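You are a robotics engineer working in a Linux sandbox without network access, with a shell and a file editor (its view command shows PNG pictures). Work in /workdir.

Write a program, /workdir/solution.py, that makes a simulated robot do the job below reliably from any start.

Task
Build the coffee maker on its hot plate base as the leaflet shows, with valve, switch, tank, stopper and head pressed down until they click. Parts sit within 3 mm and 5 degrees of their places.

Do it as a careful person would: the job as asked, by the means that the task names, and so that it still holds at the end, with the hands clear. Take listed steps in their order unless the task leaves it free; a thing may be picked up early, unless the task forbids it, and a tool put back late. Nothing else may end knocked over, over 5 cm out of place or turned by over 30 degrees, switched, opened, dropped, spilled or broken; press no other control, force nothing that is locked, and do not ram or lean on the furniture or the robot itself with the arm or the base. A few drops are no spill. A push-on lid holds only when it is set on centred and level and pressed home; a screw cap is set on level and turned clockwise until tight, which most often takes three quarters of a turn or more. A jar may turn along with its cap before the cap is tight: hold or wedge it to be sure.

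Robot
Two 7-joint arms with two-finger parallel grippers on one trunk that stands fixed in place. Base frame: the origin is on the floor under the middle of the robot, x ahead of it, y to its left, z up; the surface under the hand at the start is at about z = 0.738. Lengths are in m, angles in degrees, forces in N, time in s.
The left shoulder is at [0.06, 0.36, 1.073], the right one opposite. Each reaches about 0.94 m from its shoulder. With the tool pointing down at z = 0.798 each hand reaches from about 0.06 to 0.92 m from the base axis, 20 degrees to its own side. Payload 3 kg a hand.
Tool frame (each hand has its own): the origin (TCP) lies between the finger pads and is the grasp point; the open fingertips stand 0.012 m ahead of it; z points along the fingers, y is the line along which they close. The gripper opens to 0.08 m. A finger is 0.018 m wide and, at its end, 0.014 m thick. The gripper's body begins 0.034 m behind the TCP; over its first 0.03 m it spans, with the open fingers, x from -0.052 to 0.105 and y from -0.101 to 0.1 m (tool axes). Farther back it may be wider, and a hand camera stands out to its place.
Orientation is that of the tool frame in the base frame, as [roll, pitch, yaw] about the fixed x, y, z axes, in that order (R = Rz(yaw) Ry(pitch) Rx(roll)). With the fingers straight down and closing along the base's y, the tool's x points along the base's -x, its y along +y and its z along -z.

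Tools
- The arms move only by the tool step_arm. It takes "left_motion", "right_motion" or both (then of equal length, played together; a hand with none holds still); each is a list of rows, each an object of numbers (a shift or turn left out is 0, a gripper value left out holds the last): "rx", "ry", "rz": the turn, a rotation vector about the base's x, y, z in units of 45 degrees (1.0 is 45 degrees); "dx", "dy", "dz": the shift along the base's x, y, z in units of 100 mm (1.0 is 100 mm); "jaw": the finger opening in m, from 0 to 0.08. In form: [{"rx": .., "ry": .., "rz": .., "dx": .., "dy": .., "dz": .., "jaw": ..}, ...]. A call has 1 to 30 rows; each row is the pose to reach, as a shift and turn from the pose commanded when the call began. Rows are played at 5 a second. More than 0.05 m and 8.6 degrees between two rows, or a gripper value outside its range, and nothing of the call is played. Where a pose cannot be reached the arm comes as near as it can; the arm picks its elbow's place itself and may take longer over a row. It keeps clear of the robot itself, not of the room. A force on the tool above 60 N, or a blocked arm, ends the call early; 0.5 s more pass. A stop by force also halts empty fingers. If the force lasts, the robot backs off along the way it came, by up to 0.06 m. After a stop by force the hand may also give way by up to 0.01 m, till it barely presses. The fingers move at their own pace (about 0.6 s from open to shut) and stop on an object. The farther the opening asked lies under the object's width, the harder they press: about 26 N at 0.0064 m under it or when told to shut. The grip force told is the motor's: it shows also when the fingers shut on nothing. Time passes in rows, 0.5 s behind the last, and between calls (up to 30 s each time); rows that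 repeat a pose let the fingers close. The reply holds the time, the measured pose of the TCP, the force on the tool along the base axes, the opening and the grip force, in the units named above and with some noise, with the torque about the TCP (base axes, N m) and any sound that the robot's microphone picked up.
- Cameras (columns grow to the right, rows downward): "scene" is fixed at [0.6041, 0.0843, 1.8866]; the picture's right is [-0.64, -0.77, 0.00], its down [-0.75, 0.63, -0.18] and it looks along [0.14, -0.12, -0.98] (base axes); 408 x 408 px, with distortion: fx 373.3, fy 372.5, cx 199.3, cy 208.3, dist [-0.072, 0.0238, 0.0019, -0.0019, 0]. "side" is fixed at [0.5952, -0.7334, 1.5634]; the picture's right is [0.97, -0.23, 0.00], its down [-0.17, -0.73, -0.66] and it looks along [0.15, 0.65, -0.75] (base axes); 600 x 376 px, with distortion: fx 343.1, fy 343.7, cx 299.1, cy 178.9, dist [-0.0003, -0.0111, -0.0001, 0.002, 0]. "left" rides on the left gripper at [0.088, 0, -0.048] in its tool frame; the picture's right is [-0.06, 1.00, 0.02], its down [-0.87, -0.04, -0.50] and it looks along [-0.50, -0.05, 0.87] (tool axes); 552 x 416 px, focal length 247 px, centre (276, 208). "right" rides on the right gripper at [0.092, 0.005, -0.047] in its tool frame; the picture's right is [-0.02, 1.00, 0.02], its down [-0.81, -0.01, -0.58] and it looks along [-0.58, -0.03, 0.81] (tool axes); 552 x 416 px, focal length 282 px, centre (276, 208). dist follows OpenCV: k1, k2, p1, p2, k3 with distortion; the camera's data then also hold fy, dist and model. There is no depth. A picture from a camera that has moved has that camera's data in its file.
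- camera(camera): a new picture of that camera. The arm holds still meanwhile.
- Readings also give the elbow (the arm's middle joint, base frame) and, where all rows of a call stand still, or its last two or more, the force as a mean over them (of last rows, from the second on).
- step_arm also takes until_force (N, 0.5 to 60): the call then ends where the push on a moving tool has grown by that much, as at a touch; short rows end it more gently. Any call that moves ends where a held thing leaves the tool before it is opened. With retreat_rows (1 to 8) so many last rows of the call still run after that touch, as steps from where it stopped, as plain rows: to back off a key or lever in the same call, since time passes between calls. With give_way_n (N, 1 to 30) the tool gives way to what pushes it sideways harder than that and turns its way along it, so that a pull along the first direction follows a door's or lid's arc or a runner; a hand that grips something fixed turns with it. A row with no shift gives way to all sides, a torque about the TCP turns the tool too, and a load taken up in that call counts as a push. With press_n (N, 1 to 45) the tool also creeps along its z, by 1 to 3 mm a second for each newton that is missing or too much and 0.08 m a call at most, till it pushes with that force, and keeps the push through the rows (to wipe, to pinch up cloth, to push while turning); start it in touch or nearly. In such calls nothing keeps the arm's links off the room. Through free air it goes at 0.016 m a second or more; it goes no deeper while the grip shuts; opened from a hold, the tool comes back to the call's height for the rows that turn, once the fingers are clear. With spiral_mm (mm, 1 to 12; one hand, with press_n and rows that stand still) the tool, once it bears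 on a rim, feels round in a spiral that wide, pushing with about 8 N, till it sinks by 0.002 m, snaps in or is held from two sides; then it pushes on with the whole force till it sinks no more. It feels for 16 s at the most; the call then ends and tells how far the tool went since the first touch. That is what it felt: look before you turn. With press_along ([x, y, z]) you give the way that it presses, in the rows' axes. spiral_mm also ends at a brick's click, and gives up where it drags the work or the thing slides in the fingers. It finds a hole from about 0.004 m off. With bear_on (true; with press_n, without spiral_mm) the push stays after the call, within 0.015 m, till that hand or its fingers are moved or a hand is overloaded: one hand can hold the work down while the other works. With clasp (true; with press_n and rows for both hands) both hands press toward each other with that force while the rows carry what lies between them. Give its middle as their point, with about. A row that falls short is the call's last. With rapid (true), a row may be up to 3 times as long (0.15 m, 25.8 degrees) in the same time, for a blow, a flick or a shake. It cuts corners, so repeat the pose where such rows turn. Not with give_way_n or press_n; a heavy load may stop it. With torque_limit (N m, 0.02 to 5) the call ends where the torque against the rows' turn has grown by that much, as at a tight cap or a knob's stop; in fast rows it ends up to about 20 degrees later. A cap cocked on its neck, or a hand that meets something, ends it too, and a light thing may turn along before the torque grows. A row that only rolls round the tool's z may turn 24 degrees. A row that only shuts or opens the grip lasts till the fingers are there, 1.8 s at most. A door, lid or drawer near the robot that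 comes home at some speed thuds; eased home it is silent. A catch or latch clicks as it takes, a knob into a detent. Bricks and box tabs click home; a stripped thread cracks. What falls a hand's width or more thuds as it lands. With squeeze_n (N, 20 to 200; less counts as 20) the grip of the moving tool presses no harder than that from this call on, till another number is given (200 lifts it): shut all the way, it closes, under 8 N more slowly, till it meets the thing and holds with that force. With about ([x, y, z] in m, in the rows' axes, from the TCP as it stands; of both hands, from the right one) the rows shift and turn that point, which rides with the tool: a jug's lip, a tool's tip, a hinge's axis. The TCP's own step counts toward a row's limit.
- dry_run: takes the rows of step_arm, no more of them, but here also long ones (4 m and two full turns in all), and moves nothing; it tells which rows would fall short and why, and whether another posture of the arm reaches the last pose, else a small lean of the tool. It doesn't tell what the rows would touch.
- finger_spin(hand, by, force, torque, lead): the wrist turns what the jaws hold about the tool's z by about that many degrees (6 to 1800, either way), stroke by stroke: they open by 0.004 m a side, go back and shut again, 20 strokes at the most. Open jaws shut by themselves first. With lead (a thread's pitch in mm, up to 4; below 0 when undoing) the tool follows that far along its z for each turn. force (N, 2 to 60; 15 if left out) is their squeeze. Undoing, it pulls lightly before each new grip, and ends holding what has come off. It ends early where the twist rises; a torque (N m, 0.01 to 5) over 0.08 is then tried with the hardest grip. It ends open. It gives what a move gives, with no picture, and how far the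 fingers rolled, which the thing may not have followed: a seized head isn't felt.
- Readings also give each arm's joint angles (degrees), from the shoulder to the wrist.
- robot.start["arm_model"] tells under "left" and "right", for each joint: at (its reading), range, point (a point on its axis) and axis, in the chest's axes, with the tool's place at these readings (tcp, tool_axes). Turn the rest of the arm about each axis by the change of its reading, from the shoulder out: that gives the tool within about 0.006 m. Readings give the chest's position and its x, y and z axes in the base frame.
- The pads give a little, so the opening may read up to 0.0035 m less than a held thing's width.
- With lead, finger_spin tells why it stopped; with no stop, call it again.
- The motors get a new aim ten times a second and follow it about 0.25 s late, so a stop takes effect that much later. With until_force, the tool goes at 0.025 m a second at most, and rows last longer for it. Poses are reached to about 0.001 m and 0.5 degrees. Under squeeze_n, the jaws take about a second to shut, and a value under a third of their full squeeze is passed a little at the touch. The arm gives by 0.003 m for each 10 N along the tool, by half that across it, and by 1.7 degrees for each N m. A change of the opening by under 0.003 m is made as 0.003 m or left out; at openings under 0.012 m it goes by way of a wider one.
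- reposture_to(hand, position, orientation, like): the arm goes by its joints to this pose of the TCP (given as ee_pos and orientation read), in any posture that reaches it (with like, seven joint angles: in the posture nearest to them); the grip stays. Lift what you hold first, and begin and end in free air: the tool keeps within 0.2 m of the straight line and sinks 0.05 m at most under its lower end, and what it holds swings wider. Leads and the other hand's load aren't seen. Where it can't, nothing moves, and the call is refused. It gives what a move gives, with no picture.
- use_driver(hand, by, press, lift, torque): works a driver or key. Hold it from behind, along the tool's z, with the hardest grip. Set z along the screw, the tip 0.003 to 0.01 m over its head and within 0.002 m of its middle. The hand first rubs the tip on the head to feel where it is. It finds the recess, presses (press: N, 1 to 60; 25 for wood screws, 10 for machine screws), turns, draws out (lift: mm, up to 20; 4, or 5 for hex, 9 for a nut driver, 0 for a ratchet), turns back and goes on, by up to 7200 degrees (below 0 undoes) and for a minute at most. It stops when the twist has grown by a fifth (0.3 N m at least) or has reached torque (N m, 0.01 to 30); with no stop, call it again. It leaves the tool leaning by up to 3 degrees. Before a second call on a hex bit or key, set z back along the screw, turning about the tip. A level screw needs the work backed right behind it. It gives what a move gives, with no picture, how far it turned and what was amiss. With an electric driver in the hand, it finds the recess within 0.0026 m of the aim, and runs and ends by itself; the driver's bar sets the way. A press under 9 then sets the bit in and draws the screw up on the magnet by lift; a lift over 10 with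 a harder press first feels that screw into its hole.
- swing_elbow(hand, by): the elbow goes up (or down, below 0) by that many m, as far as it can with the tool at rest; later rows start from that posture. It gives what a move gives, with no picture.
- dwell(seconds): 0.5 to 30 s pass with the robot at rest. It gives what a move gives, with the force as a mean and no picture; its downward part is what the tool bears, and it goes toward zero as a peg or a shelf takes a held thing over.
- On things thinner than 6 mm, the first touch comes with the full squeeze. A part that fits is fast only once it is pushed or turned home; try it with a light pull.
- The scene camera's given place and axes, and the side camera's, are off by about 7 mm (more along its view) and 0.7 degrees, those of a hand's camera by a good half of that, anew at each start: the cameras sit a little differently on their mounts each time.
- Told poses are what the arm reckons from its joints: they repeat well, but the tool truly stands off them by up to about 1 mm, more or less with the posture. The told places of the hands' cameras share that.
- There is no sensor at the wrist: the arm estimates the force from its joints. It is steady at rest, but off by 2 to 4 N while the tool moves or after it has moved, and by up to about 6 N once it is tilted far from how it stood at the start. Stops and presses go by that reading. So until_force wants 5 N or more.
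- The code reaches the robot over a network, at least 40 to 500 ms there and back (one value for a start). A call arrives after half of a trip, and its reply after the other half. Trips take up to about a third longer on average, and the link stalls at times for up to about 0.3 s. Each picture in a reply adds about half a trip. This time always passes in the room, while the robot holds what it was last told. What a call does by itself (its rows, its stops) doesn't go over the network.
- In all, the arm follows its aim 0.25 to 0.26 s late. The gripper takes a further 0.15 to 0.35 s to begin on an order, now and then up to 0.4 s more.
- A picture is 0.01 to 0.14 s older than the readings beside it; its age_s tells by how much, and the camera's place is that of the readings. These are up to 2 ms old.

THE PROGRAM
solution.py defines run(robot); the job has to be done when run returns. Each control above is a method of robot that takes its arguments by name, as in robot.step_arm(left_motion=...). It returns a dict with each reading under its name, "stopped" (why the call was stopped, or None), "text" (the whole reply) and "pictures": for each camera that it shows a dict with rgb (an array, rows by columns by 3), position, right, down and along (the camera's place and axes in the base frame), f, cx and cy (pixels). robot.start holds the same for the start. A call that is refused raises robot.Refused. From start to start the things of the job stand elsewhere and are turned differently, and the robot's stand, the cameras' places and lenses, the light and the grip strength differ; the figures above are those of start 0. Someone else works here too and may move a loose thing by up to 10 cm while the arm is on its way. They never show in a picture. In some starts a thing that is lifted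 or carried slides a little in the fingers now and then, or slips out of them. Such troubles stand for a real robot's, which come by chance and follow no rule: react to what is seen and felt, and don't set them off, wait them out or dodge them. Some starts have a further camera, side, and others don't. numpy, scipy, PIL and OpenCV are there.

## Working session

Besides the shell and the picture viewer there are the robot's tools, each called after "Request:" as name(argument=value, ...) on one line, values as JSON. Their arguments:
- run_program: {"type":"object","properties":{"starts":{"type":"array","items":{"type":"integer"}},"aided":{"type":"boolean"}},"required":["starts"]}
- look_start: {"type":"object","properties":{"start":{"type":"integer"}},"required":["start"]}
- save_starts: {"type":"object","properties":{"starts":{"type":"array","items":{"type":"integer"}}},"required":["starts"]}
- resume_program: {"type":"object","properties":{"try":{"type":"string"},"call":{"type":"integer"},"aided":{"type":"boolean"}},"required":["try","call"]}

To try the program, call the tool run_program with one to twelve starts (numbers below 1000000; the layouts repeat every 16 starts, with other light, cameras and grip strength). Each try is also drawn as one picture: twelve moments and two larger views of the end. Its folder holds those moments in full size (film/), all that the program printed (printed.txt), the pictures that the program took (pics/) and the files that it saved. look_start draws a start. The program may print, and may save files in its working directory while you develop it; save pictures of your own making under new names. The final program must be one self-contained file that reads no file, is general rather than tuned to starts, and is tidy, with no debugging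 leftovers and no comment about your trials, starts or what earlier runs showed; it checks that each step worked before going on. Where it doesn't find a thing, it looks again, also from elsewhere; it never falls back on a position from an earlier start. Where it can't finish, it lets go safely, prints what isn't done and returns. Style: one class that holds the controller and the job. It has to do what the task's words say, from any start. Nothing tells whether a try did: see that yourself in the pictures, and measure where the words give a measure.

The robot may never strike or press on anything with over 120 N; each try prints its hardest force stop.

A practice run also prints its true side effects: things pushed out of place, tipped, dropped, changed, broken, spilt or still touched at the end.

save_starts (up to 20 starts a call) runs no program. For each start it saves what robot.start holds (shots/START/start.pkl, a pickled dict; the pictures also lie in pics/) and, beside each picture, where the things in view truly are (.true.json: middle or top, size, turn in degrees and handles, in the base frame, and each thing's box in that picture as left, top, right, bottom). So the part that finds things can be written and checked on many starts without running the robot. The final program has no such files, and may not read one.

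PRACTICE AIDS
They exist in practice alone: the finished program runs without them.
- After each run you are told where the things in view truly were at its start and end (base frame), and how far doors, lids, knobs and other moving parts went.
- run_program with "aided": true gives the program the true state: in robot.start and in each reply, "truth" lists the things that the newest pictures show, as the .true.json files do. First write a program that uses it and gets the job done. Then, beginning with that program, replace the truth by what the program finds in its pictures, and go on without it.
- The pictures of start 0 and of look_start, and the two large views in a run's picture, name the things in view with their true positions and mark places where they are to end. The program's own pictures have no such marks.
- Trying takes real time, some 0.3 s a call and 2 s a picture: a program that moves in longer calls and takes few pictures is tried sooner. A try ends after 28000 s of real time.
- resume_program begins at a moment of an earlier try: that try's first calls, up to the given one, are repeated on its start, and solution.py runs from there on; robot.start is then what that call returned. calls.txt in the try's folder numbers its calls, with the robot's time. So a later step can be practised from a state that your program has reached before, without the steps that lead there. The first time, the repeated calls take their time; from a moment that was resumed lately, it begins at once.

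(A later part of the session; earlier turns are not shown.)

```bash
cd /workdir && ls && wc -l src/* && cat build.py
```

```text
_lib.py
ad.py
ba.pkl
ba.py
ba2.py
ba_old.pkl
bi.py
build.py
cal0.py
crop.py
dev
ev.sh
explib.py
hb.py
ih.py
lay.py
lg.py
mont.py
mount10.npy
off.py
pics
rect.py
rep.py
runs
rv.py
shots
sl.py
sm.py
solution.py
sp.py
src
src_bak1
src_bak2
st.py
start0
t1.py
t10.py
t11.py
t12.py
t13.py
t14.py
t15.py
t16.py
t17.py
t17b.py
t18.py
t19.py
t2.py
t20.py
t21.py
t22.py
t23.py
t3.py
t4.py
t5.py
t6.py
t7.py
t8.py
t9.py
tl.py
tplan.py
  101 src/a2_consts.py
  133 src/a_shapes.py
  342 src/b_vision.py
  155 src/c_search.py
  401 src/d_motion.py
  482 src/e_job.py
   16 src/survey0.py
 1630 total
import sys,glob
parts=['src/a_shapes.py','src/a2_consts.py']+sorted(glob.glob('src/[b-h]_*.py'))
s=''.join(open(f).read() for f in parts).rstrip('\n')+'\n'
import os,pickle,base64,zlib
if os.environ.get('RES'):
    r,n=os.environ['RES'].split(':');S=pickle.load(open(f'runs/{r}/states.pkl','rb'))
    s+='\nRESUME=%r,%r\n'%(int(n),base64.b64encode(zlib.compress(pickle.dumps({**S[int(n)],'backdrop':pickle.dumps(S['backdrop'].astype('f4').round())}))))
if len(sys.argv)>1: s+='\nLAST=%r;DROP=%r\n'%(os.environ.get('LAST'),{a.split(':')[0]:int(a.split(':')[1]) for a in os.environ.get('DROP','').split(',') if a})+'\n\n'+''.join(open(f).read()+'\n' for f in ['dev/log.py']+sys.argv[1:])
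else: s+='\n\ndef run(robot):\n    CoffeeMakerJob(robot).run()\n'
open('solution.py','w').write(s);compile(s,'solution.py','exec');print(len(s.splitlines()),'lines')
```

```bash
cd /workdir && cat src/e_job.py
```

```text
    # ------------------------------------------------------------------ keeping track of things

    def look_over_bench(self, forward=0):
        views = []
        self.park_both()
        for hand, side in SIDES.items():
            for x, y, z, twist, lean in SURVEY:
                place = self.shift(x + forward, 60 - side * y, z + 40 * ('tube' in self.built))
                self.travel(hand, place @ self.turn(y=lean) @ self.turn(z=-side * twist) @ DOWN, jaw=80)
                views.append(self.look(hand))
            self.park(hand)
        return views

    def survey(self):
        """Finds all parts, and learns from them how the cameras sit, the table's height and the parts' size."""
        missing = []
        for forward in (0, -45, 30):
            views = self.look_over_bench(forward)
            self.poses, self.mounts, missing = {}, {hand: np.eye(4) for hand in SIDES}, ['base']
            self.set_scale(1.0)
            self.calibrate(views, [], (24, 24, 12, 6, 3))
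            self.poses['base'] = self.search('base', views, rise=8).pose
            self.table = self.poses['base'][2, 3]
            if self.calibrate(views, ['base'], (12, 12, 8, 8, 5, 3, 3)) < 0.7:
                self.poses, self.table = {}, TABLE_HEIGHT
                continue
            for name in SEARCH_ORDER:
                found = self.search(name, views)
                if found.score > SURE:
                    self.poses[name] = found.pose
                    if name + ' stand' in SHAPES:
                        self.poses[name + ' stand'] = self.search(name + ' stand', views, found.pose[:2, 3:] + (-9, 9)).pose
            missing = [name for name in PARTS if name not in self.poses]
            if not missing:
                self.calibrate(views, ['base'] + [name for name in PARTS if name != 'tube'], (4, 3, 2, 2))
                self.sight_tube(views)
                return self.map_bench(views)
        raise RuntimeError('cannot find the ' + ', '.join(missing))

    def inspect(self, hand, point, distance, count=2):
        """Pictures of a point from several sides."""
        self.make_way_for(hand)
        views = []
        for _ in range(count):
            self.travel(hand, self.vantage(hand, point, distance, views), jaw=80)
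            views.append(self.look(hand))
        return views

    def sight_tube(self, views):
        """The tube leans a little in its hole."""
        found = self.fit({'tube': self.poses['tube']}, views, (0.3, 0.3, 0.3, 1, 1, 0), spans=(9, 4, 2.5))
        if found.score > FOUND:
            self.poses['tube'] = found.pose

    def check_loose(self, views, without=None):
        """Notes the loose parts that should be plain to see in the views, but are not."""
        for name in PARTS:
            if name in self.poses and name not in self.built and name != without:
                model, pose = self.models[name], self.poses[name]
                near = [view for view in views if self.project(view, self.apply(pose, model.cloud[::5]))[1].mean() > 0.7
                        and np.linalg.norm((self.eye(view) - pose)[:2, 3]) < 260]
                found = self.fit({name: pose}, near, (2, 2, 0, 0, 0, 2), spans=(4, 2.5))
                if found.count > 25 and found.score < 0.3:
                    self.lost[name] = pose

    def sight_part(self, name, views):
        """Refines the place of a part that is about to be taken; the last view has to show it there."""
        found = self.fit({name: self.poses[name]}, views[-1:], (2, 2, 0, 0, 0, 3))
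        if found.score < FOUND:
            self.lost[name] = self.poses[name]
            raise RuntimeError(f'the {name} is not where it was')
        self.poses[name] = self.fit(found.poses, views, (1.2, 1.2, 0, 0, 0, 3), spans=(4, 2.5)).pose

    def sight_machine(self, views, carrier='base'):
        """Refines the place of all that is built, and then of the part that is to carry the next one."""
        for marks in (('base', 'switch'), ('base', 'switch', 'head')):
            found = self.fit({name: self.poses[name] for name in marks if name in self.built}, views, (1.5, 1.5, 0, 0, 0, 1))
            if found.count > 100:
                break
        if found.score > 0.35:
            change = found.pose @ inv(self.poses['base'])
            self.poses.update({name: change @ self.poses[name] for name in self.built if name in self.poses})
        elif found.count > 60:
            self.lost['base'] = self.poses['base']
            raise RuntimeError('the base is not where it was')
        if 'tube' in self.built:
            self.sight_tube(views)
        if carrier != 'base':
            own = self.fit({carrier: self.poses[carrier]}, views, (1, 1, 0, 0, 0, 0.5))
            if own.score > FOUND and own.count > 40:
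                self.poses[carrier] = own.pose

    def find_again(self, name):
        """Looks for a thing near where it was last known, and then all over the bench."""
        last = self.lost[name]
        hand = 'left' if last[1, 3] > 0 else 'right'
        point = np.r_[last[:2, 3], self.table + 30]
        for reach in (140, 260, None):
            views = self.inspect(hand, point, 150 + reach, 3) if reach else self.look_over_bench()
            area = np.add(point[:2, None], (-reach, reach)) if reach else BENCH
            found = self.search_anyhow(name, views, area)
            if found.score > FOUND:
                self.poses.update(found.poses)
                del self.lost[name]
                return
        raise RuntimeError(f'cannot find the {name}')

    def search_anyhow(self, name, views, area):
        """Searches for the machine as far as it is built, or for a part: in its seat or on the table."""
        known = self.poses
        group = self.built if name == 'base' else [name]
        self.poses = {other: pose for other, pose in known.items() if other not in group}
        if name == 'base':
            top = 'head' if 'head' in self.built else 'base'
            riders = {other: inv(known[top]) @ known[other] for other in group}
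            found = self.search(top, views, area, self.shift(z=known[top][2, 3]), riders=riders)
        else:
            found = self.search(name, views, area, rise=2 * (name + ' stand' in SHAPES))
            if found.score < 0.85:
                found = max(found, self.search_fallen(name, views, area), key=lambda fit: fit.merit)
            if found.score < FOUND and PARTS[name].on in self.built:
                found = self.fit({name: self.seat(name)}, views, (3, 3, 4, 3, 3, 3))
        self.poses = known
        return found

    # ------------------------------------------------------------------ handling a part

    def make_way_for(self, hand):
        self.park('left' if hand == 'right' else 'right')

    def carried(self):
        return self.tool(self.held.hand) @ self.held.pose

    def grasp(self, plan):
        """Takes hold of a part; it is then bound for its seat, or for a spot on the table."""
        name, hand, grip = plan.name, plan.hand, plan.pick
        self.make_way_for(hand)
        self.failed_grips.append((name, hand, grip.kind))
        self.travel(hand, self.over(self.poses[name], grip, 60), jaw=grip.opening)
        self.failed_grips.pop()
        view = self.look(hand)
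        self.sight_part(name, [view])
        self.check_loose([view], without=name)
        if self.lost:
            raise RuntimeError('something nearby was moved')
        self.move(hand, self.over(self.poses[name], grip, 28), step=12)
        self.sight_part(name, [view, self.look(hand)])
        goal = self.poses[name] @ grip.pose
        self.move(hand, self.over(self.poses[name], grip, 24))
        if not self.lower(hand, goal, 2) and (self.tool(hand) - goal)[2, 3] > 2.5:
            self.failed_grips.append((name, hand, grip.kind))
            self.lost[name] = self.poses[name]
            raise RuntimeError('the fingers met something')
        off = inv(goal) @ self.tool(hand)
        self.set_jaw(hand, 0, squeeze_n=SOFT_GRIP)
        if abs(self.width(hand) - grip.width) > min(2.5, 0.7 * grip.width):
            self.set_jaw(hand, grip.opening)
            self.failed_grips.append((name, hand, grip.kind))
            self.lost[name] = self.poses[name]
            raise RuntimeError('the grasp missed')
        # The jaws centre the part between them; across that line it stays as it lay.
        pose = inv(plan.place.pose @ self.shift(off[0, 3], 0, off[2, 3]) @ self.turn(y=self.rotation(off)[1]))
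        self.held = Record(hand=hand, name=name, pose=pose, grip=plan.place, width=self.width(hand),
                           origin=self.poses.pop(name) @ grip.pose @ inv(plan.place.pose), spot=plan.spot, misses=0)

    def pick(self, plan):
        self.grasp(plan)
        pose = self.held.pose
        self.set_jaw(plan.hand, 0, squeeze_n=FULL_GRIP)
        self.rise(plan.hand, 60)
        self.check_grip(self.look(plan.hand))
        slide = self.held.pose @ inv(pose)
        if max(np.linalg.norm(slide[:3, 3]), np.linalg.norm(self.rotation(slide))) > 9:
            self.bind_for_origin()

    def bind_for_origin(self):
        """Has a badly held part put back, so that it can be taken anew."""
        if self.held.name + ' stand' not in SHAPES:
            self.held.spot = self.held.origin

    def check_grip(self, view=None):
        """Makes sure that the part is still held, and sees whether it has slid in the fingers."""
        held = self.held
        if self.width(held.hand) < max(held.width - 4, 0.4 * held.width):
            self.lost[held.name], self.held = self.carried(), None
            raise RuntimeError(f'the {held.name} slipped out')
        if not view:
            return
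        pose = held.pose
        score = self.fit({held.name: view.tool @ pose}, [view], FIRM, view.tool, (4, 3, 2.5)).score
        if score > SURE:
            return
        # The simplest account of the picture is taken: a slide, else a slide with a swing.
        bar = max(score + 0.25, 0.65)
        for slack, swing, drop in [(SLID, 0, 0), *product([SWUNG], (0, -10, 10, -20, 20), range(0, 31, 6))]:
            guess = self.shift(z=-drop) @ view.tool @ self.turn(y=swing) @ pose
            found = self.fit({held.name: guess}, [view], slack, view.tool, (20, 12, 7, 4, 2.5))
            if found.score > bar:
                bar, held.pose = found.score + 0.05, inv(view.tool) @ found.pose
            if bar > 0.85:
                break

    def let_go(self):
        """Opens the jaws; the hand first rises a little, or its fingertips would drag the part aside."""
        held, pose = self.held, self.carried()
        self.rise(held.hand, 1.2 + np.clip((self.tool(held.hand) - self.aims[held.hand])[2, 3], 0, 15))
        self.set_jaw(held.hand, held.grip.opening)
        self.poses[held.name], self.held = pose, None
        self.move(held.hand, self.over(self.aims[held.hand] @ inv(held.grip.pose), held.grip, 50), step=12)

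    def set_down(self):
        held = self.held
        self.travel(held.hand, self.shift(z=50) @ held.spot @ inv(held.pose))
        self.check_grip(self.look(held.hand))
        self.move(held.hand, self.shift(z=20) @ held.spot @ inv(held.pose), step=10)
        self.lower(held.hand, self.shift(z=-0.8) @ held.spot @ inv(held.pose))
        self.let_go()
        if held.spot[2, 3] < self.table + 15 and self.tilt(held.spot) < LYING:
            self.poses[held.name] = self.upright(self.poses[held.name])

    def nudge(self, name):
        """Moves a part that sits a little off to the middle of its seat."""
        seat = self.seat(name)
        plan = self.plan(name, self.poses, [seat])
        if not plan:
            raise RuntimeError('there is no way to set it right')
        if PARTS[name].round:
            seat = seat @ self.turn(z=self.yaw(inv(seat) @ self.poses[name]))
        plan.place = plan.pick
        self.grasp(plan)
        self.rise(plan.hand, 1)
        self.lower(plan.hand, self.shift(z=0.5) @ seat @ inv(self.held.pose))
        self.let_go()
        self.review(plan.hand, name)

    def descend(self, target):
        """Goes down till the part bears on something; gives how high over the target that is."""
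        height = np.inf
        for _ in range(4):
            before, height = height, (self.carried() - target)[2, 3]
            if height < 2 or height > before - 1:
                break
            self.rise(self.held.hand, -height - 8, step=2 if height < 30 else 5, until_force=6)
            self.check_grip()
        return (self.carried() - target)[2, 3]

    def mouth(self, name):
        """The pose at which a part starts to go in; the tank and the spray arm have to meet the tube's top."""
        seat = self.seat(name)
        top = self.apply(inv(seat) @ self.poses['tube'], UP * self.models['tube'].high[2]) if name in ON_TUBE else None
        if name == 'tank':
            seat = seat @ self.shift(*top[:2])
        elif name == 'arm':
            swing = -np.degrees(0.75 * top[1] / SOCKET_TO_SADDLE)
            seat = seat @ self.shift(*top[:2]) @ self.turn(z=swing) @ self.shift(x=-ON_TUBE[name] * self.scale)
        elif name in ('switch', 'valve'):
            # A hand that bears down yields away from its shoulder, so it aims a little short.
            seat = self.shift(*1.2 * self.unit((self.shoulders[self.held.hand] - seat[:3, 3])[:2])) @ seat
        return self.shift(z=PARTS[name].entry * self.scale) @ seat

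    def bring(self):
        """Carries the part over its seat and lines it up there by sight."""
        hand, name = self.held.hand, self.held.name
        self.travel(hand, self.shift(z=30) @ self.mouth(name) @ inv(self.held.pose))
        view = self.look(hand)
        self.check_grip(view)
        if name in ('tank', 'cover'):
            self.travel(hand, self.side_look(view))
            self.sight_machine([self.look(hand)], PARTS[name].on)
            self.travel(hand, self.shift(z=30) @ self.mouth(name) @ inv(self.held.pose))
            self.check_grip(self.look(hand))
        else:
            self.sight_machine([view], PARTS[name].on)
            self.move(hand, self.shift(z=12) @ self.mouth(name) @ inv(self.held.pose), step=8, until_force=8)
            view = self.look(hand)
            self.check_grip(view)
            self.sight_machine([view], PARTS[name].on)
        if name == 'valve':
            found = self.fit({name: view.tool @ self.held.pose}, [view], (2, 2, 0, 0, 0, 0))
            if found.score > FOUND:
                self.held.pose = inv(view.tool) @ found.pose

    def dab(self):
        """Sets the part down lightly at points all round its mouth till it slips in."""
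        hand, name = self.held.hand, self.held.name
        mouth, (pitch, depth) = self.mouth(name), DABS[name]
        points = sorted(((0.866 * b, -a - b / 2) for a, b in product(range(-3, 4), repeat=2)),
                        key=lambda point: np.hypot(1.1 * point[0], point[1] + 0.05))
        for point in points[:19]:
            aim = mouth @ self.shift(*pitch * np.array(point)) @ inv(self.held.pose)
            self.move(hand, self.shift(z=7) @ aim, step=8)
            self.lower(hand, self.shift(z=3) @ aim, 2)
            if self.descend(self.shift(z=1 - depth) @ mouth) < -1:
                return
            self.rise(hand, 9)
        raise RuntimeError('it does not slip in')

    def square_up(self):
        """Brings a part that is over the tube's top in line with its seat; the tube goes along."""
        name, here = self.held.name, self.shift(*self.carried()[:3, 3])
        across = self.shift(*(self.seat(name) - here)[:2, 3])
        swing = self.turn(z=self.yaw(self.seat(name) @ inv(self.mouth(name))))
        self.move(self.held.hand, across @ here @ swing @ inv(here) @ self.aims[self.held.hand], step=2)

    def insert(self):
        """Lowers the part into its seat, feels for the hole if need be, and presses it till it clicks."""
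        hand, name = self.held.hand, self.held.name
        part, seat = PARTS[name], self.seat(name)
        self.clicked = False
        if name in DABS:
            self.dab()
        else:
            self.lower(hand, self.shift(z=3) @ self.mouth(name) @ inv(self.held.pose))
        if name in ON_TUBE:
            self.square_up()
        height = self.descend(seat)
        if name != 'valve' and height > ENGAGED * part.lip > 0 and not self.clicked:
            self.play(hand, [self.aims[hand]] * 3, press_n=10, spiral_mm=3, press_along=[0, 0, -1])
            self.aims[hand] = self.tool(hand)
            height = self.descend(seat)
        if part.push and height < part.lip - CHAMFER:
            self.press(hand)
        self.check_grip(None if self.clicked or not part.push else self.look(hand))
        enough = 15 if name in ('cone', 'mesh') else max(4, ENGAGED * part.lip)
        if not self.clicked and (name == 'head' or (self.carried() - seat)[2, 3] > enough):
            raise RuntimeError('it did not go in')

    def push_home(self, name):
        """Presses on a part that sits in its seat with the fingertips."""
        height, turn, opening = PARTS[name].push
        cloud = self.obstacles(self.poses, without=name, grain=3.0)
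        pushes = [(hand, Record(pose=self.turn(z=a) @ self.shift(z=height * self.scale + TIP + 3) @ self.turn(y=lean) @ DOWN,
                                opening=opening, cost=abs(lean) / 3, slant=False))
                  for hand, a, lean in product(SIDES, range(turn, 360, 180 if opening else 30), (0, -10, 10))]
        costs = [push.cost + self.rate(hand, push, self.poses[name], 40, cloud) for hand, push in pushes]
        if min(costs) == np.inf:
            raise RuntimeError('there is no way to press on it')
        hand, push = pushes[np.argmin(costs)]
        self.make_way_for(hand)
        self.travel(hand, self.over(self.poses[name], push, 40), jaw=opening)
        self.sight_part(name, [self.look(hand)])
        self.lower(hand, self.poses[name] @ push.pose)
        self.rise(hand, -16, step=2, until_force=6)
        self.press(hand)
        self.rise(hand, 50)
        self.poses[name][2, 3] = self.seat(name)[2, 3]
        self.review(hand, name)

    def review(self, hand, name):
        """Looks at a part that was put in, and at the machine; a jug is looked at along with its stopper."""
        model, spin = self.models[name], not PARTS[name].round
        riders = {'stopper': inv(self.poses[name]) @ self.seat('stopper')} if name == 'jug' and 'stopper' in self.built else {}
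        views = self.inspect(hand, self.apply(self.poses[name], (*model.centre[:2], model.high[2] + 6)), 170 + model.radius / 2)
        self.sight_machine(views, PARTS[name].on)
        found, sunk = (self.fit({name: pose, **{other: pose @ place for other, place in riders.items()}},
                                views, (across, across, 1, 1, 1, 3 * spin), spans=(10, 5, 2.5))
                       for pose, across in ((self.poses[name], 4), (self.seat(name), 1)))
        if sunk.score > found.score + 0.05:
            found = sunk
        if found.score > FOUND:
            self.poses.update(found.poses)
        elif not self.clicked:
            self.lost[name] = self.poses[name]
            raise RuntimeError(f'the {name} is not to be seen in its seat')

    def in_seat(self, name, height, across, angle=4):
        off = inv(self.seat(name)) @ self.poses[name]
        turn = self.tilt(off) if PARTS[name].round else np.linalg.norm(self.rotation(off))
        return np.linalg.norm(off[:2, 3]) < across and abs(off[2, 3]) < height and turn < angle

    # ------------------------------------------------------------------ the job

    def advance(self, name):
        """Does the next thing that a part needs; tells whether it is then in place."""
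        for other in list(self.lost):
            self.find_again(other)
        if not self.held and PARTS[name].push and name != 'head' and self.in_seat(name, PARTS[name].lip - 1.5, 3.5):
            self.push_home(name)
            return self.clicked
        if not self.held and not PARTS[name].push and self.in_seat(name, 2.5, 6, 12):
            return True
        if not self.held:
            if name in TWOFOLD and abs(self.yaw(inv(self.seat(name)) @ self.poses[name])) > 90:
                self.poses[name] = self.poses[name] @ self.turn(z=180)
            plan = self.plan(name, self.poses)
            if not plan and name == 'tube' and self.tilt(self.poses[name]) > 70:
                self.poses[name] = self.poses[name] @ self.shift(z=self.models[name].high[2]) @ self.turn(y=180)
                plan = self.plan(name, self.poses)
            self.pick(plan or self.detour(name))
        self.held.misses += 1
        if self.held.misses > 2:
            self.bind_for_origin()
        if self.held.spot is not None:
            self.set_down()
            return False
        hand = self.held.hand
        self.bring()
        self.insert()
        self.let_go()
        self.review(hand, name)
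        return self.clicked if PARTS[name].push else self.in_seat(name, 2.5, 6, 12)

    def back_off(self):
        """Lifts a hand that is down among the things; a part that is built in stays where it is."""
        if self.held and self.held.name in self.built:
            self.let_go()
        cloud = self.obstacles(self.poses)
        for hand in SIDES:
            load = self.held if self.held and self.held.hand == hand else None
            for _ in range(6):
                if self.clearance(hand, self.tool(hand), self.width(hand), cloud, load) > 15:
                    break
                self.rise(hand, 40)

    def centre(self, name, limits=(1.3, 1.5, 1.8)):
        """Sees to it that a part with play sits well within its tolerance; the stopper takes the jug along."""
        if name == 'stopper':
            self.poses['jug'][:2, 3] = self.seat('jug')[:2, 3]
        if name in LOOSE_FIT:
            for across in limits:
                if self.in_seat(name, 2.5, across, 1.8 * across):
                    break
                self.nudge(name)
            if not self.in_seat(name, 2.5, 2.5):
                raise RuntimeError('it does not stay in its place')
            self.poses[name] = self.shift(z=self.seat(name)[2, 3] - self.table) @ self.upright(self.poses[name])
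        elif name != 'tube':
            self.poses[name] = self.seat(name)
        return True

    def install(self, name):
        pressed = self.clicked and PARTS[name].push and not self.held
        return (pressed or self.advance(name)) and self.centre(name)

    def recheck(self, name):
        """Looks again at a loose part that later steps may have jolted, and sets it right."""
        self.review('right' if self.poses['base'][1, 0] < 0 else 'left', name)
        return self.centre(name, (1.8, 2.0))

    def persist(self, step, name):
        """Goes on with a step through troubles; tells whether it came to be done."""
        self.clicked = False
        for _ in range(TRIES):
            try:
                if self.held:
                    self.check_grip()
                self.back_off()
                if step(name):
                    return True
            except (RuntimeError, self.robot.Refused) as trouble:
                print(f'{name}: {trouble}')
        return False

    def build(self):
        self.survey()
        for name in PARTS:
            if not self.persist(self.install, name):
                return
            self.built.append(name)
            if name == 'head':
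                self.persist(self.recheck, 'jug')
        if not self.persist(self.recheck, 'jug'):
            self.built.remove('jug')

    def put_back(self):
        if self.held:
            self.held.spot = self.held.origin
            self.set_down()

    def park_both(self):
        for hand in SIDES:
            self.park(hand)

    def run(self):
        for step in (self.build, self.back_off, self.put_back, self.back_off, self.park_both):
            try:
                step()
            except (RuntimeError, self.robot.Refused) as trouble:
                print('Stopped:', trouble)
        left = [name for name in PARTS if name not in self.built]
        print('Not done: ' + ', '.join(left) if left else 'The coffee maker is built.')
```

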